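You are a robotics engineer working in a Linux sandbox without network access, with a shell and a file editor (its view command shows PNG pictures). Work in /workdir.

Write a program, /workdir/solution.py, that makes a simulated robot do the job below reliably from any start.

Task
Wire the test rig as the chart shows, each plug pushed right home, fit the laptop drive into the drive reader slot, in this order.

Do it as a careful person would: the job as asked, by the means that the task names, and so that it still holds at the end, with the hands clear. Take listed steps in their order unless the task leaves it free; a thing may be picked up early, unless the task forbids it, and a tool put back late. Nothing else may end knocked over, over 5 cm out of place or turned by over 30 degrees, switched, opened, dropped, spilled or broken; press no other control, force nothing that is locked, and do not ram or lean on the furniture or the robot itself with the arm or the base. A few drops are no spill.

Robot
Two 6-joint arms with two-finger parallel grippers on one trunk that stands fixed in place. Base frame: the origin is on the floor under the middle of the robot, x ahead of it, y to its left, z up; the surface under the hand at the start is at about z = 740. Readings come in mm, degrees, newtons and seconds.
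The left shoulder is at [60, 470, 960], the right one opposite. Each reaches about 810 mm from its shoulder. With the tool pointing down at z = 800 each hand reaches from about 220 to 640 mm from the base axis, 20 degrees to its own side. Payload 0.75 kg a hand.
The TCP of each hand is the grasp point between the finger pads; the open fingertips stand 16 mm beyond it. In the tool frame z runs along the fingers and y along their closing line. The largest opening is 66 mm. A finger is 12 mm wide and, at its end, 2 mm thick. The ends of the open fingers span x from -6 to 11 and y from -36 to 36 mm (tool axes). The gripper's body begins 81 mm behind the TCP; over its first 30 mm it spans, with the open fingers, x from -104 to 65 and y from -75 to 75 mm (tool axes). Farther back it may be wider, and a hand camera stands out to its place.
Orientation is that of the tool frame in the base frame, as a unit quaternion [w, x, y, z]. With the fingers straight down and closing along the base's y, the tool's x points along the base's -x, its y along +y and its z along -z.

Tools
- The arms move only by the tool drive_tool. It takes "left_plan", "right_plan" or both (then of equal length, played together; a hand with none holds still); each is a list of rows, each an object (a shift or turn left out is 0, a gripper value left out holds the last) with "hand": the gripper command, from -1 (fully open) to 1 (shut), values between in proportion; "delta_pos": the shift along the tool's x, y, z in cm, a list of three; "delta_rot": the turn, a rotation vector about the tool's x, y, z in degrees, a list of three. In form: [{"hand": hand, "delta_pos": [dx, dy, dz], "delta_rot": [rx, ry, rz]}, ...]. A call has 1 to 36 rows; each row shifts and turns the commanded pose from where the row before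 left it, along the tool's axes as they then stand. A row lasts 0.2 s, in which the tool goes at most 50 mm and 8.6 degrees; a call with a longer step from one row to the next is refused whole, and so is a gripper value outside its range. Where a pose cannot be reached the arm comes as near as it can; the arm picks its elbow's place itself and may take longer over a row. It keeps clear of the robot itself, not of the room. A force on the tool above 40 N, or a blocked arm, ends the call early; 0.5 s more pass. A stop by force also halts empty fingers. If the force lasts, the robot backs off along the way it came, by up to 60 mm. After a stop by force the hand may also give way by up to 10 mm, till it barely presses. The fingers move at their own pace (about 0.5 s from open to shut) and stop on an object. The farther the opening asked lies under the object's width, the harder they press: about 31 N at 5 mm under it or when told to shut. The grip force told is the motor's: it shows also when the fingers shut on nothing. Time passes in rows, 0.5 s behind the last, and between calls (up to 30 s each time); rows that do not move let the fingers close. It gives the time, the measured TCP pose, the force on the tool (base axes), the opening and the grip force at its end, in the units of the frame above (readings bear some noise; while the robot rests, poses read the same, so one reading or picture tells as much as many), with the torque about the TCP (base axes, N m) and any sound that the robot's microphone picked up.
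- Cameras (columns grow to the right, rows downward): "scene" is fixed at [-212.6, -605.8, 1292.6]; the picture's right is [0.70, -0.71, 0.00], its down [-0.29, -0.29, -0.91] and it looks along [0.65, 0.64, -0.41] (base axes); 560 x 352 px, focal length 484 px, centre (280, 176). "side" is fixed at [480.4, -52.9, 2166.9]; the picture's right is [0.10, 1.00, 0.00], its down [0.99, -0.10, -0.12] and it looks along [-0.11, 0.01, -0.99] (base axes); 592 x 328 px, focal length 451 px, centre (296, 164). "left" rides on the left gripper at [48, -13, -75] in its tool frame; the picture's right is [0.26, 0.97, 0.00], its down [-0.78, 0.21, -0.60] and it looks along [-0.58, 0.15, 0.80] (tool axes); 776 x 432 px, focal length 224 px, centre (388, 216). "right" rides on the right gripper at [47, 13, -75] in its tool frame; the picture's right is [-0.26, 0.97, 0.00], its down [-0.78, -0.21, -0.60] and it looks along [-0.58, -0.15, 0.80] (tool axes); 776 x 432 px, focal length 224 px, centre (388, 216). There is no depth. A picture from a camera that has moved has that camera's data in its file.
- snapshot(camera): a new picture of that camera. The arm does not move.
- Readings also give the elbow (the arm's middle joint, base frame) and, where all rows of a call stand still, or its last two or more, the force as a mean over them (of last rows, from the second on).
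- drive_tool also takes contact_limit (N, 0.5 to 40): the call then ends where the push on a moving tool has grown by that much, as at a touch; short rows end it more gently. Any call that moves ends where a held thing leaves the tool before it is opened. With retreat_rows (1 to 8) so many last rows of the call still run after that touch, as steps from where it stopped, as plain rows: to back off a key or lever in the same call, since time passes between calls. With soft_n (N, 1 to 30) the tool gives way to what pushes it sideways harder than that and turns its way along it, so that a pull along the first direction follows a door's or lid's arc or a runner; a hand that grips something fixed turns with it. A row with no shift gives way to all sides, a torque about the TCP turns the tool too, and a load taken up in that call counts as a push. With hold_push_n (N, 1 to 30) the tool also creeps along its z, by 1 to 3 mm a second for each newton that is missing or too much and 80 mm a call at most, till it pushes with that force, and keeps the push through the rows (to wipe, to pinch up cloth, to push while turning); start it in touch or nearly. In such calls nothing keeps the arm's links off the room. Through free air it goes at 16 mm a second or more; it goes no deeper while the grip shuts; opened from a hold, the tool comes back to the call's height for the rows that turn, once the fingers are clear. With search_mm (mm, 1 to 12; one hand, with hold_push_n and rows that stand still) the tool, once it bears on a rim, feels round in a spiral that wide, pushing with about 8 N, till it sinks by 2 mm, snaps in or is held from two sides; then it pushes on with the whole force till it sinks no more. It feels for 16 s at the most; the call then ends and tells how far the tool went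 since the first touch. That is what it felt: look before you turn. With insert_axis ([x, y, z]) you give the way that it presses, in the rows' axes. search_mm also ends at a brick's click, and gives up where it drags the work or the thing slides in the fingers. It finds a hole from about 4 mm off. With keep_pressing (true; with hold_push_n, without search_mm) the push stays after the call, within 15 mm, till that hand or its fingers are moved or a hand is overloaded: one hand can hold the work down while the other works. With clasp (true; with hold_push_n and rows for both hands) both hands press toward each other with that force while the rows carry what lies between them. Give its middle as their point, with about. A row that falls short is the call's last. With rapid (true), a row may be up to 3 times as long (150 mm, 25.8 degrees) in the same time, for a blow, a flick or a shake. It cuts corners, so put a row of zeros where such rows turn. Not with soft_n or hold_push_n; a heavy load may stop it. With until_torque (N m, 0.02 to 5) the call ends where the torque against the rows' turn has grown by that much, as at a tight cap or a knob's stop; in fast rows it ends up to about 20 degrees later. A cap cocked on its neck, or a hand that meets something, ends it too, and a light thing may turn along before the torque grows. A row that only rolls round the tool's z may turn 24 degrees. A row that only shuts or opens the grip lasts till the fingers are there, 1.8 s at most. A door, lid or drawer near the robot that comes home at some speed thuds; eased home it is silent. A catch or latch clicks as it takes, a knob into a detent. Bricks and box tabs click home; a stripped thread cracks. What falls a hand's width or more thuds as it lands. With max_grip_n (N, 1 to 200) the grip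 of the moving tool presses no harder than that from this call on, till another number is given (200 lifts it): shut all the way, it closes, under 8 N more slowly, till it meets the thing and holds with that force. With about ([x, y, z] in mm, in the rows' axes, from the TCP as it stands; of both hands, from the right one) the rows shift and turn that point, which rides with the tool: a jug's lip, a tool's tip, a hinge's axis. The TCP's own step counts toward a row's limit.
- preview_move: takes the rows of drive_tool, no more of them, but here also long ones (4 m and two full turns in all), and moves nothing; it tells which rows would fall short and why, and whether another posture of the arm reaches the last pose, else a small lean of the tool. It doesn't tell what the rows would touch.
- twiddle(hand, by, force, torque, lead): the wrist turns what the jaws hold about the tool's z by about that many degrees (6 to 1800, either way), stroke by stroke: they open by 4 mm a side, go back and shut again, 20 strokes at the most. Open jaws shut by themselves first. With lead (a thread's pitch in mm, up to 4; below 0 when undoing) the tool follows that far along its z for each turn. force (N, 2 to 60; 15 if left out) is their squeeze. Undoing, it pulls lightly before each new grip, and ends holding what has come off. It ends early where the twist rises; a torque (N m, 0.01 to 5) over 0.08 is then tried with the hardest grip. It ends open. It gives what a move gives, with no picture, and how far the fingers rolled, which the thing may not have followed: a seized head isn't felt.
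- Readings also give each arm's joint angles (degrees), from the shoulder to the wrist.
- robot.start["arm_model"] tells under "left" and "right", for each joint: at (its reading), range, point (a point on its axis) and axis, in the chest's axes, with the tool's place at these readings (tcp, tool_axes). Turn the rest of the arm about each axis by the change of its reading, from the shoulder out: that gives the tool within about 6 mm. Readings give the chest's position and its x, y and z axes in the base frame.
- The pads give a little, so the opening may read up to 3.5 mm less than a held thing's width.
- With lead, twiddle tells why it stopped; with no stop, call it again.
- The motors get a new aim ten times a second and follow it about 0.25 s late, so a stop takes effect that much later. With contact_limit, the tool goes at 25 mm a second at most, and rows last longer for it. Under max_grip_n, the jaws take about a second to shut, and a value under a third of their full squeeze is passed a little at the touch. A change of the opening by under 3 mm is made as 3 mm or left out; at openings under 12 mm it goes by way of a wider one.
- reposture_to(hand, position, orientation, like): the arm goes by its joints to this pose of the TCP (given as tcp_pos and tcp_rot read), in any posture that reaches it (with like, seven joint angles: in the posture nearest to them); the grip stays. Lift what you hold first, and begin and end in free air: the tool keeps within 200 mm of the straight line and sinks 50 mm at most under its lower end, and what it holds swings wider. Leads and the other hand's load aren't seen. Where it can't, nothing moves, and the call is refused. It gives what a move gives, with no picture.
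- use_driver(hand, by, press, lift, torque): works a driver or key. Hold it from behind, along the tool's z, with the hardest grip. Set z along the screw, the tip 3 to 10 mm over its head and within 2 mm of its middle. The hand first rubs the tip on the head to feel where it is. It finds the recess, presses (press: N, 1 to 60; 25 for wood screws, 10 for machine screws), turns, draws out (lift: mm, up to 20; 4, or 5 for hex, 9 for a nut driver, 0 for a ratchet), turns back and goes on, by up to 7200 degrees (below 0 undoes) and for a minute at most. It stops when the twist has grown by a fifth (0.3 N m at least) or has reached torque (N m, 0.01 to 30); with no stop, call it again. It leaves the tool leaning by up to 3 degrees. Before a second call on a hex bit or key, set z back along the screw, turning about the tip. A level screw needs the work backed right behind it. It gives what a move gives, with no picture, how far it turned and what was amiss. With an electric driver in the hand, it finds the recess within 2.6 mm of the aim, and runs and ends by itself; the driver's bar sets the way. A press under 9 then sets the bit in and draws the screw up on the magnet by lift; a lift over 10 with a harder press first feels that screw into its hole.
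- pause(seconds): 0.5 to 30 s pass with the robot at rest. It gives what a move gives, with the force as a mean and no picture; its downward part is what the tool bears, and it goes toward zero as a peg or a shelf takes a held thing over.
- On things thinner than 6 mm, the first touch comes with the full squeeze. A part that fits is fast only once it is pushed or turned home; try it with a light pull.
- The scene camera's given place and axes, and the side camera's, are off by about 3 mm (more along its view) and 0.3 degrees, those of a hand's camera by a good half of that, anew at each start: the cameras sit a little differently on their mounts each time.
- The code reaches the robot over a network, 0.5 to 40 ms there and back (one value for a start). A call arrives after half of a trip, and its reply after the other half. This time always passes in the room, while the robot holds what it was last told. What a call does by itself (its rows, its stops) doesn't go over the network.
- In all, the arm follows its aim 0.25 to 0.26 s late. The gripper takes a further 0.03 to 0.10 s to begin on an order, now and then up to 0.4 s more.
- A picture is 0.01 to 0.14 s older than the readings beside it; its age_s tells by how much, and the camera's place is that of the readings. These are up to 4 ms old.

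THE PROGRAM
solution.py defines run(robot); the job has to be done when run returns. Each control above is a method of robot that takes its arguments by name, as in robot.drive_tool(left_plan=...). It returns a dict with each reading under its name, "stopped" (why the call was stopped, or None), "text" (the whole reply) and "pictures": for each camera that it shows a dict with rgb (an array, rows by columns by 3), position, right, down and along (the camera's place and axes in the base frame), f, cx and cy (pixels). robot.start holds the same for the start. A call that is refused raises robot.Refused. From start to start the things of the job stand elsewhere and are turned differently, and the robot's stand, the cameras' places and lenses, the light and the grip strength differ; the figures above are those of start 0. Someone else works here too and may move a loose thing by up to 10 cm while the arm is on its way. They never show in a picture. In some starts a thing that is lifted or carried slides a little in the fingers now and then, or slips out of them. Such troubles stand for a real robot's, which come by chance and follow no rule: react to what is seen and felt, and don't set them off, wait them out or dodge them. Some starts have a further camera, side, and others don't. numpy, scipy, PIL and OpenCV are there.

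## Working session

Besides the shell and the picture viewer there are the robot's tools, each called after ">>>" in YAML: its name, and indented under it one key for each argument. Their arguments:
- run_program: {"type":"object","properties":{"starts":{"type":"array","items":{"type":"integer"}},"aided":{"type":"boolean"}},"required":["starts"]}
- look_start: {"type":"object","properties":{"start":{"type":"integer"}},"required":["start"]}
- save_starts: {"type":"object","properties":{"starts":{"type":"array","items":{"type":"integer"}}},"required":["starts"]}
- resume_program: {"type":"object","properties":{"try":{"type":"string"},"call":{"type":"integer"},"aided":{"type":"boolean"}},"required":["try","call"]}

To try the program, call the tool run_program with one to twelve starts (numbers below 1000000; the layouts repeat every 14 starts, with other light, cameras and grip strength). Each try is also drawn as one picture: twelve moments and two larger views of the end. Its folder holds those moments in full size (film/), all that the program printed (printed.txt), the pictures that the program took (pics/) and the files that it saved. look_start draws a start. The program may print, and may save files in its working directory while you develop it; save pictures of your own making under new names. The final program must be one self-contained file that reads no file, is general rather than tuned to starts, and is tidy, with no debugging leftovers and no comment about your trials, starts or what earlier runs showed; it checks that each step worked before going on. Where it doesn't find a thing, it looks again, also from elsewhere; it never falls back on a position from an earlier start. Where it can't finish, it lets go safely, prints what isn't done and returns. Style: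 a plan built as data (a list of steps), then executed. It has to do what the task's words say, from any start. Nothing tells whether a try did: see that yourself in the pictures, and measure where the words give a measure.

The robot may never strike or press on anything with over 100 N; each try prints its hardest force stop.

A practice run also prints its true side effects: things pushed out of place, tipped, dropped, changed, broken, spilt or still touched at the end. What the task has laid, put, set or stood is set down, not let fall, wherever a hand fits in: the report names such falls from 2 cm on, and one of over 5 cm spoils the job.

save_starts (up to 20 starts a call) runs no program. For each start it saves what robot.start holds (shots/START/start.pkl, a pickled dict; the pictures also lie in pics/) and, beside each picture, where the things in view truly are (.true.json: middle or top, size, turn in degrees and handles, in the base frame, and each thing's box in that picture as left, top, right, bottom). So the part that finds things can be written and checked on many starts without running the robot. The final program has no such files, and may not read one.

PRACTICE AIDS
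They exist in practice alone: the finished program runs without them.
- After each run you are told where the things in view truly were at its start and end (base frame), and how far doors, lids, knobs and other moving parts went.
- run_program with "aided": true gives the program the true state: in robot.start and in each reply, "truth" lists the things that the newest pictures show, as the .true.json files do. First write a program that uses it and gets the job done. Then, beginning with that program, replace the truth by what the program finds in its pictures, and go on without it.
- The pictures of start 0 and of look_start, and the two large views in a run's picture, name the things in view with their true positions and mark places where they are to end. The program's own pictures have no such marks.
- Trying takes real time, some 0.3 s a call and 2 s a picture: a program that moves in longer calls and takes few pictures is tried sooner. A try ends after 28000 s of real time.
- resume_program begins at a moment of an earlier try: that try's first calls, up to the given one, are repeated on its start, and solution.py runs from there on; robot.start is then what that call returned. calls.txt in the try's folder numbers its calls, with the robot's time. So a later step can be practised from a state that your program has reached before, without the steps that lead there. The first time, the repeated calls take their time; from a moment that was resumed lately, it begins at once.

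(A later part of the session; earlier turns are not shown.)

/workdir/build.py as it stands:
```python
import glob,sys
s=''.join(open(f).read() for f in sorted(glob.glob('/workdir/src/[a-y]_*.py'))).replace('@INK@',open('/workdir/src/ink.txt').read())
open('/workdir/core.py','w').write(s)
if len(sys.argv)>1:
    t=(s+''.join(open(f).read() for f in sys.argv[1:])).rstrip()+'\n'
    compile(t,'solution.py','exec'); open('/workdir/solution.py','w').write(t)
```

```bash
cd /workdir && sed -n 330,680p src/f_job.py; cat src/y_dbg.txt
```

```text
        def crossed(xs, ups):
            points = held.now(lattice(xs, (-3, 0, 3), ups) + EZ * plug.height / 2)
            return (view.sample(others, view.project(points)) > 0.5).sum() > 3

        if crossed(np.arange(-35, 12) - plug.length, [-3]):
            distances = (40, 30, 20, 10)
        elif crossed(np.arange(-8, plug.nose, 2), range(0, 25, 3)):
            distances = (-30, -20)
        else:
            return
        for distance in distances:
            shift = level(held.now, 0).R @ [distance, 0, 3]
            tool = held.arm.tool.moved(shift)
            if (held.now(EX * plug.nose) + shift)[0] < -12 and self.clearance(tool, plug.width) > 3 and held.arm.reaches(tool):
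                log(" draw out", distance)  # dbg
                return self.carry(held.now.moved(shift), pace=8)

    def check_hold(self, view):
        """Measure how the plug sits in the fingers. Tells whether that is as it was thought to."""
        self.check_grip()
        held, expected = self.holding, self.holding.now
        pads = held.pose.inv(EZ * 10)
        guesses = (swung(expected, pads, EX * along, EY * pitch)
                   for along, pitch in ((0, 0), (0, -18), (0, 18), (-6, 0), (6, 0), (0, -36), (0, 36)))
        sight = best_sight(lambda guess: held.plug.measure(view, guess, (3, 0.4, 2, 0.7, 8, 0.7)), guesses, 0.62)
        pose = sight.pose.moved(0.6 * unit(sight.pose.p - view.pose.p))
        change = pose.minus(expected)
        log("  hold %.2f" % sight.quality, r1((expected.inv @ pose).minus(Pose())), "" if view.located else "NL", end="")  # dbg
        if sight.quality > 0.5:
            held.pose = held.arm.tool.inv @ pose
        if not (sight.quality > 0.5 and norm(change[:3]) < 1.5 and norm(change[3:]) < 3): log(" SLID", end="")  # dbg
        return sight.quality > 0.5 and norm(change[:3]) < 1.5 and norm(change[3:]) < 3

    def bring_over(self, place):
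        """Lift the held plug clear of the cables and take it over a place, with the hand as for a level plug."""
        held = self.holding
        self.carry(held.now.moved([-8, 0, CARRY_Z - held.now.p[2]]), level(place, CARRY_Z) @ held.hold @ held.pose)

    def lay_down(self, place):
        """Set the held plug down on the bench."""
        held, plug = self.holding, self.holding.plug
        self.bring_over(place)
        rest = level(place, plug.height / 2) @ held.hold @ held.pose
        lowest = rest(np.vstack([plug.body, plug.boot, plug.body + EX * plug.nose]))[:, 2].min()
        self.carry(rest.moved(EZ * (max(-lowest, 0) + 1.5)), pace=12)
        self.release()

    def hand_over(self, name, lying):
        """Lay a plug as far towards its socket as the arm that reaches it can."""
        for y in self.left.middle + self.nearest_arm(SOCKETS[name].y).sign * np.array([60, 40, 20, 0]):
            place = Pose(p=[-100, y, lying.p[2]])
            grasp = self.choose_grasp(name, lying, place)
            if grasp:
                self.draw_out(self.pick_plug(name, lying, *grasp))
                self.lay_down(place)
                return self.loose[COLOUR[name]].append(place)
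        raise Trouble(f"a {COLOUR[name]} plug lies out of reach")

    # ------------------------------------------------------------------------------------------------- wiring

    def line_up(self, aim):
        """Bring the held plug's nose to the socket's mouth. Tells whether the plug kept its seat in the fingers."""
        held = self.holding
        arm, plug, home = held.arm, held.plug, aim @ held.pose.inv
        if norm(turn_of((held.hold @ held.pose).R)) > 16 or self.clearance(home, plug.width) < -1 or not arm.reaches(home):
            raise Trouble("a plug has slid too far in the fingers")
        self.carry(aim.moved([-40 - plug.nose, 0, 6]), aim.moved([-24 - plug.nose, 0, 2]))
        if not self.check_hold(self.look(arm, "pre")):
            return False
        for x in (-14, -9, -5, -2, 1.5):
            nose = held.pose(EX * plug.nose)
            arm.shift(aim([x, 0, 0.1 * max(-x - 5, 0)]) - arm.tool(nose), nose, (0.3, 1, 1), free=x < 0)
            if x == -9 and not self.check_hold(self.look(arm, "close")):
                return False
            if x == -2: log("\n  at", r1(aim.p[1:] - [round(aim.p[1] / 1e9), 38]), r1(arm.tool(nose) - aim.p), r1(turn_of((arm.tool @ held.pose).R)), end="")  # dbg
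        log(" >", r1(arm.tool(nose) - aim.p), end="")  # dbg
        return True

    def push_home(self, aim):
        """Press the lined-up plug ever harder, rocking it if it binds. Tells whether it snapped home."""
        arm, plug = self.holding.arm, self.holding.plug
        nose, depths = self.holding.pose(EX * plug.nose), []
        for push in PUSHES:
            arm.press(np.array(push, float), nose)
            depths.append(arm.tool(nose)[0])
            home = "snap" in str(arm.reply.get("heard")) and depths[-1] > plug.nose - 4
            log("", push[0], r1(arm.tool(nose) - aim.p), round(norm(arm.force)), arm.reply.get("heard") or "", "STOP" if arm.stopped else "", end="")  # dbg
            on_rim = push[0] >= 14 and depths[-1] < 4 and depths[-1] - depths[0] < 0.15 * push[0] - 1.5
            if home or on_rim or arm.stopped:
                break
        log()  # dbg
        arm.press(EX * 0.1, nose)
        self.check_grip()
        if not home:
            self.carry(aim.moved([-20 - plug.nose, 0, 0]), pace=4)
        return home

    def plug_in(self, name):
        """Put the held plug into this socket and let go of it."""
        for offset in OFFSETS:
            aim = socket_pose(name).moved([0, *offset])
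            if not any(self.line_up(aim) for _ in range(5)):
                raise Trouble(f"a {COLOUR[name]} plug does not sit still in the fingers")
            if self.push_home(aim):
                self.wired.add(name)
                return self.release()
        raise Trouble(f"a {COLOUR[name]} plug would not go in")

    def wire_next(self):
        """Put one more plug into the socket that the chart names."""
        if len(self.wired) == len(COLOUR):
            return
        for _ in range(3):
            name, lying = self.seek_plug()
            log("==", COLOUR[name], SOCKETS[name].y, r1(lying.p[:2]), round(heading(lying.R[:, 0])), "t=%d" % self.robot.t, "hazard", r1(self.cost), "view", len(LOG["views"]) - 1)  # dbg
            grasp = self.choose_grasp(name, lying, socket_pose(name))
            self.attempts[name] += 1
            if grasp:
                self.draw_out(self.pick_plug(name, lying, *grasp))
                self.bring_over(socket_pose(name).moved(-EX * 65))
                return self.plug_in(name)
            self.hand_over(name, lying)
        raise Trouble(f"no arm gets a {COLOUR[name]} plug to its socket")

    def plug_at(self, name):
        """The pose of the plug in this socket, or None. Unless it is seen to be home, it is viewed from three sides."""
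        plug, socket, sights = PLUGS[COLOUR[name]], socket_pose(name), []
        arm = self.nearest_arm(socket.p[1])
        guesses = [swung(socket, EX * plug.nose / 2, -EX * out, (0, pitch, yaw))
                   for out in (0, 7) for pitch, yaw in ((0, 0), (0, 12), (0, -12), (-12, 0))]
        for lean, x, aside in ((10, -45, 0), (0, -35, 25 * arm.sign), (15, -70, 50 * arm.sign)):
            self.travel(arm, Pose(hand_axes(lean), socket.p + [x, aside, 100]), opening=66)
            view = self.look(arm, "check " + COLOUR[name])
            view.free &= view.on_plane(np.moveaxis(np.indices(view.free.shape)[::-1], 0, 2), 0, 0.0)[..., 2] < 12
            measure = partial(plug.measure, view, spread=(3, 0.7, 0.7, 1, 2, 1.5))
            sight = measure(socket)
            log("check", COLOUR[name], socket.p[1], r1(sight.pose.minus(socket)), "%.2f" % sight.quality, view.located)  # dbg
            if sight.quality > 0.5 and plug.is_home(sight.pose, socket):
                return sight.pose
            sights.append(best_sight(measure, guesses, 0.8))
            log(" wide", r1(sights[-1].pose.minus(socket)), "%.2f" % sights[-1].quality)  # dbg
        pose, quality = max(sights, key=lambda sight: sight.quality)
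        return pose if quality > 0.55 else None

    def reseat(self, name, pose):
        """Draw out a plug that is not right home, and put it in again."""
        self.wired.discard(name)
        lying = level(pose, SOCKET_Z)
        log("== reseat", COLOUR[name], SOCKETS[name].y)  # dbg
        grasp = self.choose_grasp(name, lying, socket_pose(name))
        self.attempts[name] += 1
        if not grasp:
            raise Trouble(f"a loose {COLOUR[name]} plug is out of reach")
        self.pick_plug(name, lying, *grasp)
        self.carry(self.holding.now.moved(-EX * 25), pace=4)
        self.plug_in(name)

    def check_wiring(self):
        """Look at every socket, and mend what has come loose, until all plugs are home."""
        for _ in range(4):
            poses = {name: self.plug_at(name) for name in sorted(COLOUR, key=lambda name: -SOCKETS[name].y)}
            self.wired = {name for name in poses if poses[name]}
            askew = [name for name in self.wired if not PLUGS[COLOUR[name]].is_home(poses[name], socket_pose(name))]
            if len(self.wired) == len(COLOUR) and not askew:
                return
            for name in askew:
                self.reseat(name, poses[name])
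            while len(self.wired) < len(COLOUR):
                self.wire_next()
        raise Trouble("plugs keep coming loose")

    # ---------------------------------------------------------------------------------------------- the drive

    def seek_drive(self):
        """Find the drive, standing in its holder."""
        for x, y, yaw in ((-150, -160, -15), (-160, -100, -35), (-140, -240, 0), (-120, -40, -50), (-190, -200, -10)):
            self.travel(self.right, Pose(hand_axes(15, yaw), [x, y, 200]), opening=66)
            sight = find_drive(self.look(self.right, "drive seek"), STANDING_Z, np.arange(-210, 40, 3.0),
                               np.arange(-340, -50, 3.0), range(-110, 61, 10))
            if sight:
                self.drive = level(sight.pose, STANDING_Z)
                return
        raise Trouble("the drive was not found")

    def watch_slot(self):
        """Bring the left camera to where it sees the label of a drive in or over the slot."""
        places = [Pose(hand_axes(48, heading(SEATED.p - [-100, y, 0])), [-100, y, 150]) for y in range(100, 221, 20)]
        self.at_work.add(self.left)
        self.move(self.left, *self.rise(self.left, 140), next(filter(self.left.reaches, places), places[-1]), opening=66)

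    def drive_in_slot(self):
        """The pose of the drive, if the left camera sees it upright in the slot."""
        view = self.look(self.left, "drive in slot")
        sight = best_sight(lambda guess: measure_drive(view, guess, (0.5, 3, 3, 3, 0.7, 0.7), lowest=-20),
                           (SEATED.moved(EZ * up) for up in (0, 8, 16)), 0.8)
        log(" in slot", r1(sight.pose.minus(SEATED)), "%.2f" % sight.quality, view.located)  # dbg
        return sight.pose if sight.quality > 0.7 else None

    def pick_drive(self):
        """Grip the drive by its top edge and lift it clear."""
        arm = self.right
        for place, spread in ((Pose(hand_axes(10, 45), [-45, 5, 100]), (3, 3, 0.5, 0.7, 0.7, 3)),
                              (DRIVE_HOLD.moved(EZ * 45), (1.5, 1.5, 0.4, 0.5, 0.5, 1.5))):
            self.move(arm, self.drive @ place, opening=40)
            sight = measure_drive(self.look(arm, "drive above"), self.drive, spread, lowest=-15)
            log(" drive", r1((self.drive.inv @ sight.pose).minus(Pose())), "%.2f" % sight.quality)  # dbg
            if sight.quality < 0.55:
                raise Trouble("the drive is not where it was")
            self.drive = level(sight.pose, self.drive.p[2])
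        self.move(arm, self.drive @ DRIVE_HOLD, pace=8)
        arm.settle((self.drive @ DRIVE_HOLD).p)
        arm.open_to(0)
        log(" grip", arm.opening)  # dbg
        if not -2.5 < arm.opening - DRIVE_SIZE[0] < 0.6:
            raise Trouble("the fingers did not close on the drive")
        _, along, up = (DRIVE_HOLD @ arm.tool.inv @ self.drive).p
        self.holding = Held(arm, None, DRIVE_HOLD, DRIVE_HOLD.inv @ Pose(p=[0, along, up]), arm.opening)
        self.carry(self.drive.moved(EZ * 35), pace=6)
        self.carry(level(self.drive, SEATED.p[2] + SLOT_DEPTH + 30))

    def check_drive_hold(self):
        """Measure the held drive with the left camera. Tells whether it sits in the fingers as it was thought to."""
        self.check_grip()
        held, expected, view = self.holding, self.holding.now, self.look(self.left, "drive held")
        guesses = (swung(expected, held.pose.inv(EZ * 8), -EZ * down, EX * roll)
                   for down in (0, 10) for roll in (0, 12, -12, 25, -25))
        sight = best_sight(lambda guess: measure_drive(view, guess, (0.3, 4, 4, 5, 0.3, 0.3)), guesses, 0.8)
        log(" held", r1((expected.inv @ sight.pose).minus(Pose())), "%.2f" % sight.quality, view.located)  # dbg
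        if sight.quality > 0.6:
            held.pose = held.arm.tool.inv @ sight.pose
        return norm(held.now(DRIVE_FOOT) - expected(DRIVE_FOOT)) < 1.5

    def lower_drive(self, rest):
        """Lower the held drive from just over a slot to its floor. Tells whether it got there."""
        arm, foot = self.holding.arm, self.holding.pose(DRIVE_FOOT)
        for z in (SLOT_DEPTH + 7, SLOT_DEPTH + 3, SLOT_DEPTH - 3, SLOT_DEPTH - 10, 2):
            arm.shift(rest(DRIVE_FOOT + EZ * z) - arm.tool(foot), foot, (1, 1, 0.3), free=z > SLOT_DEPTH)
            log("", r1(arm.tool(foot) - rest(DRIVE_FOOT)), end="")  # dbg
            if arm.stopped or z < SLOT_DEPTH and self.holding.now.p[2] > rest.p[2] + z + 7:
                return False
        for force in (8, 16, 0.1):
            arm.press(-EZ * force, foot)
            log("", force, r1(arm.tool(foot) - rest(DRIVE_FOOT)), arm.reply.get("heard") or "", end="")  # dbg
        self.check_grip()
        return self.holding.now.p[2] < rest.p[2] + 6

    def insert_drive(self):
        """Put the held drive into the reader's slot and let go of it."""
        self.carry(SEATED.moved(EZ * (SLOT_DEPTH + 30)))
        self.check_drive_hold()
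        for offset in 2 * np.array(OFFSETS):
            aim = SEATED.moved([*offset, 0])
            for _ in range(4):
                self.carry(aim.moved(EZ * (SLOT_DEPTH + 20)), aim.moved(EZ * (SLOT_DEPTH + 12)))
                if self.check_drive_hold():
                    break
            if self.lower_drive(aim):
                return self.release()
            self.carry(self.holding.now.moved(EZ * 25), pace=6)
        raise Trouble("the drive would not go into the slot")

    def fit_drive(self):
        """Take the drive from where it stands and push it down into the reader's slot, until it is seen seated."""
        for _ in range(4):
            self.watch_slot()
            self.drive = self.drive_in_slot()
            self.fitted = bool(self.drive) and self.drive.p[2] < SEATED.p[2] + 2
            if self.fitted:
                return
            if not self.drive:
                self.seek_drive()
                self.watch_slot()
            self.pick_drive()
            self.insert_drive()
        raise Trouble("the drive does not stay seated")

    # ------------------------------------------------------------------------------------------- after trouble

    def put_back(self):
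        """Set down what is held: a plug on the bench, the drive where it was taken from."""
        if self.holding.plug:
            return self.lay_down(Pose(p=[-80, self.holding.now.p[1], 0]))
        height = SEATED.p[2] + SLOT_DEPTH + 30
        self.carry(self.holding.now.moved(EZ * (height - self.holding.now.p[2])), level(self.drive, height))
        self.carry(self.drive.moved(EZ * (SLOT_DEPTH + 14)))
        self.lower_drive(self.drive)
        self.release()

    def let_go(self):
        """Set down what is held, open the fingers and take the hands up."""
        if self.holding:
            with suppress(Trouble, self.robot.Refused):
                self.put_back()
        self.holding = None
        for arm in self.at_work:
            with suppress(Trouble, self.robot.Refused):
                arm.open_to(max(arm.opening + 8, 20))
                arm.go(arm.tool.moved([-10, 0, max(100 - arm.tool.p[2], 30)]))

    def clear_hands(self):
        for arm in list(self.at_work):
            self.park(arm)

    def undone(self):
        wiring = [f"the {COLOUR[name]} lead in the {name[0]}'s {name[1]} socket" for name in COLOUR if name not in self.wired]
        return wiring + ["the drive in the reader's slot"] * (not self.fitted)


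# ----------------------------------------------------------------------------------------------- the plan

Step = namedtuple("Step", "aim action tries vital")


def make_plan(job):
    """The steps of the job, in their order. What a step that is not vital leaves undone, a later one makes up for."""
    return [Step("the arms' calibration", job.calibrate, 2, True),
            Step("the survey of the bench", job.survey, 2, False),
            *(Step(f"plug {count + 1} of {len(COLOUR)}", job.wire_next, 4, False) for count in range(len(COLOUR))),
            Step("the check of the wiring", job.check_wiring, 5, True),
            Step("the fitting of the drive", job.fit_drive, 4, True)]


def execute(job, plan):
    """Do the steps in turn, trying again after trouble, until a vital one fails."""
    for step in plan:
        for _ in range(step.tries):
            try:
                step.action()
                break
            except (Trouble, job.robot.Refused) as trouble:
                print(f"Trouble with {step.aim}: {trouble}")
                job.let_go()
        else:
            if step.vital:
                return print("Not done:", step.aim)


def run(robot):
    job = Job(robot)
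    execute(job, make_plan(job))
    execute(job, [Step("the hands' retreat", job.clear_hands, 2, True)])
    for part in job.undone():
        print("Not done:", part)
    log("wired", len(job.wired), "t", robot.t)  # dbg
import pickle, time
LOG=dict(views=[],moves=[],notes=[],calls=[])
def r1(v,n=1): return np.round(v,n).tolist()
class Spy:
    def __init__(s,robot):
        s.r=robot; s.start=robot.start; s.Refused=robot.Refused; s.truth={}; s.calls=0; s.see(robot.start); s.tag=None; s.t=0
    def see(s,r):
        if r.get('truth'): s.last_truth=r['truth']
    def __getattr__(s,n):
        f=getattr(s.r,n)
        def g(**kw):
            r=f(**kw); s.calls+=1; s.see(r); s.last=r; s.t=r.get('t',s.t); LOG['calls'].append((n,kw,{k:v for k,v in r.items() if k not in('pictures','truth')},s.tag)); return r
        return g
_snap=Arm.snapshot
def snapshot(self):
    v=_snap(self); p=self.robot.last['pictures'][self.side]
    d=dict(png=cv2.imencode('.png',p['rgb'])[1],f=p['f'],cx=p['cx'],cy=p['cy'],side=self.side,tag=self.robot.tag,call=self.robot.calls,q=self.q.copy(),opening=self.opening,prior=(v.pose.R,v.pose.p),truth=self.robot.last.get('truth'),state0=self.state.copy(),cover0=self.cover.copy(),given=p['position'],mount=(self.mount(self.state).R,self.mount(self.state).p),pose=(v.pose.R,v.pose.p),located=False)
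    LOG['views'].append(d); v.log=d; return v
Arm.snapshot=snapshot
_look=Arm.look
def look(self,*a,**k):
    v=_look(self,*a,**k); v.log.update(pose=(v.pose.R,v.pose.p),located=v.located,state=self.state.copy(),doubt=v.doubt,tool=(self.tool.R,self.tool.p))
    if v.located: v.log.update(surprise=v.surprise,raw=(v.raw.R,v.raw.p),cover=v.cover,matches=len(v.matches))
    return v
Arm.look=look
def record(self,before,q,planned,ways): LOG['moves'].append(dict(side=self.side,before=before,want=q,planned=planned,ways=ways,got=self.q.copy(),stopped=self.stopped,call=self.robot.calls,tag=self.robot.tag))
Arm.record=record
def dump(robot):
    LOG['start']={k:v for k,v in robot.start.items() if k!='pictures'}
    pickle.dump(LOG,open('log.pkl','wb'))
def say(v): print('  look',v.log['tag'],len(LOG['views'])-1,'doubt %.1f'%v.doubt,(len(v.matches),r1(v.surprise)) if v.located else 'NOT LOCATED')
def to_base(arm,p): return arm.rig(arm.state)(p)
_log=open('log.txt','w'); _print=print
def log(*a,**k): _print(*a,**k,file=_log,flush=True)
def print(*a): log('\n!!',*a,'call',LOG and len(LOG['calls']),'view',len(LOG['views'])); _print(*a)
_run=run
def run(robot):
    robot=Spy(robot)
    try: _run(robot)
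    finally: dump(robot)
```

```bash
cd /workdir && cat sm.py vv.py dat.py tools.py
```

```text
# condensed logs: only the attempts in which something was unusual
import sys,re,glob
for f in sorted(sum((glob.glob(f'/workdir/runs/{a}*/log.txt') for a in sys.argv[1:] if a!='-a'),[])):
    t=open(f).read().replace(', ',',')
    head,*parts=re.split(r'\n(?===)',t)
    order=[]; out=[]
    for p in parts:
        m=re.match(r'== (\w+) (\S+)',p); order.append(m.group(1)[:3]+m.group(2))
        keep=[]
        for l in p.split('\n'):
            if l.startswith('  at'):
                pts=re.findall(r' (\d+) \[([-\d.]+),([-\d.]+),([-\d.]+)\] (\d+)',l)
                mm=re.search(r'> (\[.*?\])',l)
                l=(l[:l.index('>')] if '>' in l else l)+(mm.group(1) if mm else '')+' '+' '.join(f'{p[1]}/{p[4]}' for p in pts)+(' snap' if 'snap' in l else ' NOSNAP')+(' STOP' if 'STOP' in l else '')
            if l.startswith('check') and float(l.split()[-2])>.6: continue
            if l.strip(): keep.append(l)
        main=[l for l in keep if not l.startswith(('check',' wide',' in slot',' drive',' held',' grip',' [','wired'))]
        odd=any(w in p for w in ('!!','NOSNAP','STOP',' drag',' landed','reseat')) or any('NOSNAP' in l for l in keep) or '-a' in sys.argv
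        if odd: out+=main
        out+=[l for l in keep if l.startswith(('check',' wide'))]
    dr=t[t.find('\n in slot'):] if '\n in slot' in t else ''
    print('#####',f.split('/')[-2],' '.join(order),'| drive grips',dr.count(' grip'),'lowerings',dr.count('\n [')+dr.count(' [0')*0,re.findall(r'in slot (\S+ \S+)',dr)[-1:],re.findall(r'wired.*',t))
    for l in out: print(l[:330])
# usage: vv.py cols zoom run:id,id run:id ...
import sys
from tools import *
import glob
n=int(sys.argv[1]); k=float(sys.argv[2]); ims=[]
for a in sys.argv[3:]:
    r,ids=a.split(':'); r=glob.glob(f'/workdir/runs/{r}')[0].split('/')[-1]; V=runlog(r)['views']
    if ids=='': print([(i,v['tag']) for i,v in enumerate(V)]); continue
    for i in map(int,ids.split(',')):
        im=rgb_of(V[i])
        im=up(im[40:270,258:518][::-1,::-1],k) if k>1 else cv2.resize(im[::-1,::-1][100:,100:700],None,fx=k,fy=k,interpolation=cv2.INTER_AREA)
        ims.append(label((255*(im/255.)**.75).astype('u1'),f"{r[4:]} {i} {V[i]['tag']}"))
if ims: save('tmp/f.png',grid(ims,n))
from tools import *; import core; from core import *
import glob
np.set_printoptions(suppress=True,linewidth=200,precision=2)
def mkview(d,pose=None):
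    v=View(dict(rgb=rgb_of(d),f=d['f'],cx=d['cx'],cy=d['cy']),pose or Pose(*d['pose']))
    hidden=np.zeros(v.grey.shape,np.uint8); m=Pose(*d['mount'])
    for piece,side in itertools.product(FINGER,(-1,1)):
        px=v.project((piece+EY*d['opening']/2)*[1,side,1],m)
        cv2.fillConvexPoly(hidden,cv2.convexHull(np.round(px.clip(-3000,3000)).astype(np.int32)),1)
    v.free=cv2.dilate(hidden,np.ones((3,3),np.uint8))==0; v.located=d['located']; v.d=d
    return v
def things(L,truth=None):
    T={}
    for t in L['start']['truth']: T.setdefault(t['name'],[]).append(t)
    O=np.array([T['drive reader slot'][0]['top'][0]-44,T['drive reader slot'][0]['top'][1],739.7])
    if truth is not None:
        T={}
        for t in truth: T.setdefault(t['name'],[]).append(t)
    return T,O
RUNS13=['013_start112','013_start113','013_start100','013_start104','013_start107']
def draw(v,plug,pose,fit=None,edges=None,k=4,size=(70,70),gamma=.7):
    c=v.project(pose([-plug.length*.6,0,0])).astype(int); x0,y0=c[0]-size[0],c[1]-size[1]
    im=cv2.warpAffine(v.rgb,np.float32([[k,0,-k*x0],[0,k,-k*y0]]),(2*k*size[0],2*k*size[1]),flags=cv2.INTER_CUBIC)
    im=np.ascontiguousarray((255*(im.clip(0,255)/255)**gamma).astype('u1'))
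    e=plug.edges(v,pose) if edges is None else edges
    for i,p in enumerate(v.project(pose(e[:,0]))):
        f=1 if fit is None or len(fit.found)!=len(e) else fit.found[i]
        cv2.circle(im,tuple(np.round((p-[x0,y0])*k*8).astype(int)),10,(255,255,0) if f==1 else (255,0,255) if f==0 else (0,255,255),-1,cv2.LINE_AA,3)
    return im[::-1,::-1]

_runlog=runlog
def runlog(r):
    L=_runlog(r)
    if int(r[:3])<=15:
        for d in L['views']:
            for k in('pose','tool','raw'):
                if k in d: d[k]=(d[k][0],d[k][1]+[0,0,3])
    return L
import pickle, json, numpy as np, cv2
def load(s): return pickle.load(open(f'/workdir/shots/{s}/start.pkl','rb'))
def save(p,rgb): cv2.imwrite(p,cv2.cvtColor(np.ascontiguousarray(rgb),cv2.COLOR_RGB2BGR))
def up(im,k): return cv2.resize(im,None,fx=k,fy=k,interpolation=cv2.INTER_CUBIC)
def grid(ims,n):
    h=max(i.shape[0] for i in ims); w=max(i.shape[1] for i in ims)
    R=(len(ims)+n-1)//n
    o=np.zeros((R*h,n*w,3),np.uint8)
    for k,i in enumerate(ims):
        o[(k//n)*h:(k//n)*h+i.shape[0],(k%n)*w:(k%n)*w+i.shape[1]]=i
    return o
from scipy.spatial.transform import Rotation as Rot
def camRT(d): 
    R=np.stack([d['right'],d['down'],d['along']],1); u,_,v=np.linalg.svd(R); return u@v,np.array(d['position'],float)
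def proj(P,R,t,d):
    q=(np.asarray(P,float)-t)@R
    return np.stack([d['cx']-.5+d['f']*q[...,0]/q[...,2],d['cy']-.5+d['f']*q[...,1]/q[...,2]],-1),q[...,2]
def rect(d,R,t,X,y0,y1,z0,z1,res):
    ys=np.arange(y0,y1,-res); zs=np.arange(z1,z0,-res)
    Y,Z=np.meshgrid(ys,zs); uv,dep=proj(np.stack([np.full_like(Y,X),Y,Z],-1),R,t,d)
    uv[dep<5]=-100
    return cv2.remap(d['rgb'],uv[...,0].astype('f'),uv[...,1].astype('f'),cv2.INTER_CUBIC)
def runlog(r): return pickle.load(open(f'/workdir/runs/{r}/log.pkl','rb'))
def scatter(panels,W=400,H=260,n=4):
    ims=[]
    for title,series in panels:
        im=np.full((H,W,3),255,'u1'); X=np.concatenate([s[0] for s in series]);Y=np.concatenate([s[1] for s in series])
        x0,x1,y0,y1=X.min(),X.max()+1e-9,Y.min(),Y.max()+1e-9
        fx=lambda x:int(10+(x-x0)/(x1-x0)*(W-20)); fy=lambda y:int(H-10-(y-y0)/(y1-y0)*(H-40))
        cv2.line(im,(fx(0),25),(fx(0),H),(200,200,200));cv2.line(im,(0,fy(0)),(W,fy(0)),(200,200,200))
        for k,(xs,ys) in enumerate(series):
            for a,b in zip(xs,ys): cv2.circle(im,(fx(a),fy(b)),2,[(255,0,0),(0,150,0),(0,0,255),(200,150,0),(200,0,200),(0,180,200)][k%6],-1)
        cv2.putText(im,f'{title} x[{x0:.2f},{x1:.2f}] y[{y0:.2f},{y1:.2f}]',(3,14),0,.42,(0,0,0)); cv2.rectangle(im,(0,0),(W-1,H-1),(0,0,0)); ims.append(im)
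    return grid(ims,n)
def rgb_of(d): return cv2.imdecode(d['png'],1)
def label(im,t):
    im=np.ascontiguousarray(im); cv2.putText(im,t,(4,16),0,.55,(255,255,0),2); return im
```

```bash
cd /workdir && python sm.py 021 | cut -c1-260 | head -150
```

```text
##### 021_start19 gre-96 blu0 gre96 red222 bla264 bla264 red329 bla440 gre96 blu138 | drive grips 1 lowerings 1 ['[0.3,-0.8,1.9,-0.0,-0.1,1.4] 1.00'] ['wired 8 t 656.6']
== green 96 [-105.6,47.4] 51 t=155 hazard [0.2,0.4] view 26
 grasp right cost -0.0 [-16.1,0.0,12.5] 25 48
 above [-0.8,0.2,0.4,-0.5,0.1,0.1] 0.88
 near [-1.4,0.7,0.6,0.4,0.4,0.7] 0.79
 down [0.4,1.1,0.1,-0.3,0.5,-0.2] grip 13.9  hold 0.54 [3.7,0.1,-2.6,-0.0,19.2,-0.2]  SLID
 draw out 40
!! Trouble with plug 3 of 8: a plug has slid too far in the fingers call 107 view 30
== black 264 [-14.9,355.1] 9 t=247 hazard [0.0,0.9] view 36
 grasp left cost 0.0 [-16.1,0.0,13.5] 25 48
 above [-1.0,-0.1,0.8,-0.2,0.2,0.3] 1.00
 near [-0.1,0.4,-0.0,2.0,-0.8,0.7] 0.99
 down [-0.5,-0.2,-0.4,0.7,0.6,-0.4] grip 18.8  hold 0.94 [0.4,0.2,0.2,-0.3,-0.5,0.2] 
!! Trouble with plug 4 of 8: it slipped out of the fingers call 161 view 40
== red 329 [-94.6,364.4] 51 t=320 hazard [0.0,0.9] view 46
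 grasp left cost -0.0 [-16.1,0.0,13.2] 25 48
 above [-1.1,-0.2,0.9,-1.3,3.0,-0.9] 1.00
 near [-2.3,-0.4,1.7,-0.8,4.6,-0.7] 1.00
 down [0.6,-1.1,0.8,0.7,0.3,-0.1] grip 10.7  hold 0.76 [0.1,-0.1,-0.6,0.1,4.7,0.5]  SLID
 draw out 40
  hold 0.79 [1.4,-0.0,-0.1,0.0,-3.3,-0.7]  SLID  hold 0.82 [0.0,0.1,0.1,0.0,-0.6,-0.0]   hold 0.80 [-0.5,-0.2,0.3,-0.0,0.4,-0.0] 
  at [329.0,0.0] [-1.8,-0.0,-0.7] [-0.2,-0.6,-0.2] [0.9,0.6,0.9] 1.1/12 1.4/10 2.1/16 4.6/19 5.6/26 5.8/28 6.3/33 6.6/36 6.7/36 6.9/38 6.9/36 6.9/32 6.9/34 7.0/30 7.1/35 NOSNAP
  hold 0.74 [-0.2,0.0,-1.8,0.0,4.3,-0.1]  SLID  hold 0.81 [0.9,0.1,-0.5,-0.0,-0.9,-0.1]   hold 0.80 [-0.4,-0.1,0.3,-0.0,0.1,-0.0] 
  at [329.0,0.0] [-1.3,-0.8,0.7] [-0.4,-1.2,-0.5] [1.5,-0.4,0.3] 3.3/13 5.0/13 5.6/21 7.0/27 11.2/26 snap
##### 021_start20 gre-96 blu0 gre96 red329 bla264 red222 bla440 blu138 | drive grips 2 lowerings 2 ['[0.1,-2.0,1.8,0.1,-0.1,0.5] 1.00'] ['wired 8 t 641.7']
== green 96 [-86.9,47.4] 44 t=149 hazard [0.2,0.4] view 25
 grasp right cost 0.0 [-16.1,0.0,12.5] 25 48
 above [-0.7,0.1,0.3,-1.1,-0.9,0.0] 0.95
 near [-1.2,0.6,0.7,0.5,-1.0,0.5] 0.83
 down [0.7,0.4,-0.0,-1.0,0.9,0.0] grip 13.8  hold 0.51 [1.8,-0.2,-1.1,0.2,-4.0,0.1]  SLID
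 draw out 40
  hold 0.81 [-0.6,-0.2,0.1,-0.0,2.4,-0.5]   hold 0.75 [-0.5,-0.1,0.3,-0.2,0.8,-0.5] 
  at [96.0,0.0] [-3.0,0.5,0.8] [0.1,3.0,-1.2] [2.7,-0.4,-0.3] 4.5/17 7.0/19 7.8/30 8.0/33 8.2/38 8.3/6 NOSNAP STOP
  hold 0.77 [-0.5,-0.0,0.5,0.3,-0.3,-0.1]   hold 0.75 [-0.3,0.1,0.1,0.0,0.3,-0.0] 
  at [96.0,0.0] [-2.0,0.1,0.9] [0.9,-0.4,-0.0] [1.2,-0.5,-1.2] 3.0/15 4.9/20 7.0/22 8.7/27 9.5/29 10.0/37 11.0/34 14.0/33 snap
== red 222 [-10.2,169.4] -19 t=320 hazard [0.0,0.1] view 46
 grasp left cost 0.1 [-16.1,0.0,13.2] 25 48
 above [0.4,-0.1,-0.1,1.0,-0.2,-0.0] 1.00
 near [-0.6,-0.2,1.0,-0.1,-0.7,-0.1] 1.00
 down [1.1,-0.8,0.9,0.8,0.9,0.1] grip 10.9  hold 0.87 [0.4,-0.2,0.1,-0.0,-2.3,-0.7] 
 draw out -30
  hold 0.89 [1.8,0.2,-1.0,-0.0,-2.6,-0.4]  SLID  hold 0.86 [0.2,-0.0,-0.2,-0.1,-0.4,-0.1]   hold 0.86 [-1.0,0.0,0.8,-0.1,1.1,0.6] 
  at [222.0,0.0] [-2.4,-1.0,-0.1] [-0.3,1.0,0.4] [0.3,1.6,-1.4] 2.1/25 2.2/29 2.3/24 NOSNAP
  hold 0.88 [0.9,0.1,-0.5,-0.1,-1.8,-0.0]   hold 0.84 [-0.7,0.0,0.7,-0.0,0.4,0.4] 
  at [222.0,0.0] [-1.1,-1.1,0.3] [-0.5,-1.6,0.1] [1.7,1.0,-0.5] 3.1/22 4.7/24 6.7/13 7.4/21 10.3/22 snap
##### 021_start24 gre-96 blu0 gre96 red222 bla264 red329 bla440 gre96 gre96 gre96 gre96 gre96 gre96 gre96 gre96 gre96 gre96 gre96 gre96 gre96 | drive grips 0 lowerings 0 [] ['wired 6 t 770.9']
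== green 96 [-99.8,44.1] 48 t=153 hazard [0.3,1.5] view 25
 grasp right cost 0.0 [-16.1,0.0,12.5] 25 48
 above [-0.8,-0.1,0.2,-1.1,0.3,0.2] 0.84
 near [-1.2,0.0,0.4,-0.6,-0.4,0.5] 0.85
 down [-0.8,-0.4,0.3,-0.1,0.2,-0.3] grip 13.9  hold 0.54 [3.6,0.1,-2.7,-0.1,16.4,-0.3]  SLID
 draw out 40
!! Trouble with plug 3 of 8: a plug has slid too far in the fingers call 105 view 29
== green 96 [-65.3,103.4] 38 t=392 hazard [0.0,2.0] view 55
 grasp right cost 0.0 [-21.1,0.0,12.5] 25 48
 above [-2.5,0.2,1.0,2.1,12.5,-4.4] 1.00
 near [-2.2,0.2,0.4,0.3,12.7,-4.5] 0.97
 down [0.8,-0.5,0.5,-0.4,0.9,-0.1] grip 13.9  hold 0.60 [4.1,-0.1,-2.1,-0.1,8.5,0.3]  SLID
 draw out 40
  hold 0.58 [-2.3,-0.1,-0.8,-0.1,-0.1,0.4]  SLID  hold 0.63 [-0.7,0.2,0.3,0.3,0.4,-0.3]   hold 0.63 [-2.0,0.6,-16.4,-0.1,60.5,-0.6]  SLID
!! Trouble with plug 7 of 8: a plug has slid too far in the fingers call 263 view 62
== green 96 [-7.2,-39.4] -60 t=441 hazard [2.5,4.4] view 64
 grasp right cost 13.9 [-15.8,0.0,12.5] 35 48
 above [0.1,-0.8,-0.1,1.8,1.8,3.6] 0.53
!! Trouble with plug 7 of 8: a green plug is not where it was call 277 view 66
== green 96 [-7.2,-39.4] -60 t=452 hazard [2.5,4.4] view 66
 grasp right cost 14.0 [-18.8,0.0,12.5] 35 48
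 above [0.3,-1.2,-0.4,1.0,1.7,3.9] 0.50
!! Trouble with plug 7 of 8: a green plug is not where it was call 283 view 68
== green 96 [-7.1,-39.5] -60 t=465 hazard [2.5,4.4] view 68
 grasp right cost 12.8 [-18.8,0.0,12.5] 35 48
 above [-0.2,-1.0,-0.2,1.2,1.9,4.2] 0.53
!! Trouble with plug 7 of 8: a green plug is not where it was call 289 view 70
== green 96 [-6.9,-39.2] -60 t=476 hazard [2.5,4.4] view 70
 grasp right cost 13.8 [-18.8,0.0,12.5] 35 48
 above [0.0,-1.3,-0.1,1.5,1.7,3.5] 0.53
!! Trouble with plug 8 of 8: a green plug is not where it was call 295 view 72
== green 96 [-7.0,-39.3] -60 t=488 hazard [2.5,4.4] view 72
 grasp right cost 13.7 [-18.8,0.0,12.5] 35 48
 above [-0.4,-1.3,-0.2,0.3,6.1,2.7] 0.56
!! Trouble with plug 8 of 8: a green plug is not where it was call 301 view 74
== green 96 [-7.3,-39.4] -61 t=499 hazard [2.5,4.4] view 74
 grasp right cost 14.1 [-18.8,0.0,12.5] 35 48
 above [0.0,-1.0,-0.2,1.5,1.7,4.5] 0.52
!! Trouble with plug 8 of 8: a green plug is not where it was call 307 view 76
== green 96 [-7.2,-39.2] -60 t=511 hazard [2.5,4.4] view 76
 grasp right cost 12.7 [-18.8,0.0,12.5] 35 48
 above [0.4,-1.2,-0.3,2.0,1.3,4.0] 0.50
!! Trouble with plug 8 of 8: a green plug is not where it was call 313 view 78
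check blue 138.0 [0.0,0.0,0.0,0.0,0.0,0.0] 0.00 True
 wide [0.0,0.0,0.0,0.0,0.0,0.0] 0.00
check blue 138.0 [0.0,0.0,0.0,0.0,0.0,0.0] 0.00 True
 wide [0.0,0.0,0.0,0.0,0.0,0.0] 0.00
check blue 138.0 [0.0,0.0,0.0,0.0,0.0,0.0] 0.00 True
 wide [0.0,0.0,0.0,0.0,0.0,0.0] 0.00
check green 96.0 [0.0,0.0,0.0,0.0,0.0,0.0] 0.00 True
 wide [0.0,0.0,0.0,0.0,0.0,0.0] 0.00
check green 96.0 [0.0,0.0,0.0,0.0,0.0,0.0] 0.00 True
 wide [0.0,0.0,0.0,0.0,0.0,0.0] 0.00
check green 96.0 [0.0,0.0,0.0,0.0,0.0,0.0] 0.00 True
 wide [0.0,0.0,0.0,0.0,0.0,0.0] 0.00
== green 96 [-7.0,-39.2] -60 t=561 hazard [2.5,4.4] view 90
 grasp right cost 13.7 [-18.8,0.0,12.5] 35 48
 above [0.1,-1.3,-0.2,1.7,1.8,3.6] 0.53
!! Trouble with the check of the wiring: a green plug is not where it was call 345 view 92
check blue 138.0 [0.0,0.0,0.0,0.0,0.0,0.0] 0.00 True
 wide [0.0,0.0,0.0,0.0,0.0,0.0] 0.00
check blue 138.0 [0.0,0.0,0.0,0.0,0.0,0.0] 0.00 True
 wide [0.0,0.0,0.0,0.0,0.0,0.0] 0.00
check blue 138.0 [0.0,0.0,0.0,0.0,0.0,0.0] 0.00 True
 wide [0.0,0.0,0.0,0.0,0.0,0.0] 0.00
check green 96.0 [0.0,0.0,0.0,0.0,0.0,0.0] 0.00 True
 wide [0.0,0.0,0.0,0.0,0.0,0.0] 0.00
check green 96.0 [0.0,0.0,0.0,0.0,0.0,0.0] 0.00 True
 wide [0.0,0.0,0.0,0.0,0.0,0.0] 0.00
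check green 96.0 [0.0,0.0,0.0,0.0,0.0,0.0] 0.00 True
 wide [0.0,0.0,0.0,0.0,0.0,0.0] 0.00
== green 96 [-7.0,-39.3] -60 t=610 hazard [2.5,4.4] view 104
 grasp right cost 13.6 [-18.8,0.0,12.5] 35 48
 above [-0.1,-1.2,-0.2,1.7,1.9,3.7] 0.53
!! Trouble with the check of the wiring: a green plug is not where it was call 377 view 106
check blue 138.0 [0.0,0.0,0.0,0.0,0.0,0.0] 0.00 True
 wide [0.0,0.0,0.0,0.0,0.0,0.0] 0.00
check blue 138.0 [0.0,0.0,0.0,0.0,0.0,0.0] 0.00 True
 wide [0.0,0.0,0.0,0.0,0.0,0.0] 0.00
check blue 138.0 [0.0,0.0,0.0,0.0,0.0,0.0] 0.00 True
 wide [0.0,0.0,0.0,0.0,0.0,0.0] 0.00
check green 96.0 [0.0,0.0,0.0,0.0,0.0,0.0] 0.00 True
 wide [0.0,0.0,0.0,0.0,0.0,0.0] 0.00
check green 96.0 [0.0,0.0,0.0,0.0,0.0,0.0] 0.00 True
 wide [0.0,0.0,0.0,0.0,0.0,0.0] 0.00
check green 96.0 [0.0,0.0,0.0,0.0,0.0,0.0] 0.00 True
 wide [0.0,0.0,0.0,0.0,0.0,0.0] 0.00
== green 96 [-7.2,-39.6] -61 t=660 hazard [2.5,4.4] view 118
 grasp right cost 14.1 [-18.8,0.0,12.5] 35 48
 above [-0.2,-0.9,-0.1,1.7,1.9,4.6] 0.49
!! Trouble with the check of the wiring: a green plug is not where it was call 409 view 120
check blue 138.0 [0.0,0.0,0.0,0.0,0.0,0.0] 0.00 True
 wide [0.0,0.0,0.0,0.0,0.0,0.0] 0.00
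check blue 138.0 [0.0,0.0,0.0,0.0,0.0,0.0] 0.00 True
 wide [0.0,0.0,0.0,0.0,0.0,0.0] 0.00
check blue 138.0 [0.0,0.0,0.0,0.0,0.0,0.0] 0.00 True
 wide [0.0,0.0,0.0,0.0,0.0,0.0] 0.00
check green 96.0 [0.0,0.0,0.0,0.0,0.0,0.0] 0.00 True
 wide [0.0,0.0,0.0,0.0,0.0,0.0] 0.00
check green 96.0 [0.0,0.0,0.0,0.0,0.0,0.0] 0.00 True
 wide [0.0,0.0,0.0,0.0,0.0,0.0] 0.00
check green 96.0 [0.0,0.0,0.0,0.0,0.0,0.0] 0.00 True
 wide [0.0,0.0,0.0,0.0,0.0,0.0] 0.00
== green 96 [-7.2,-39.5] -60 t=709 hazard [2.5,4.4] view 132
```

```bash
cd /workdir && python build.py src/y_dbg.txt && python vv.py 4 2 021_start24:25,26,27,28 021_start24:58,59,60,61 021_start19:28,29 021_start20:27,28
```

```text
(no output)
```

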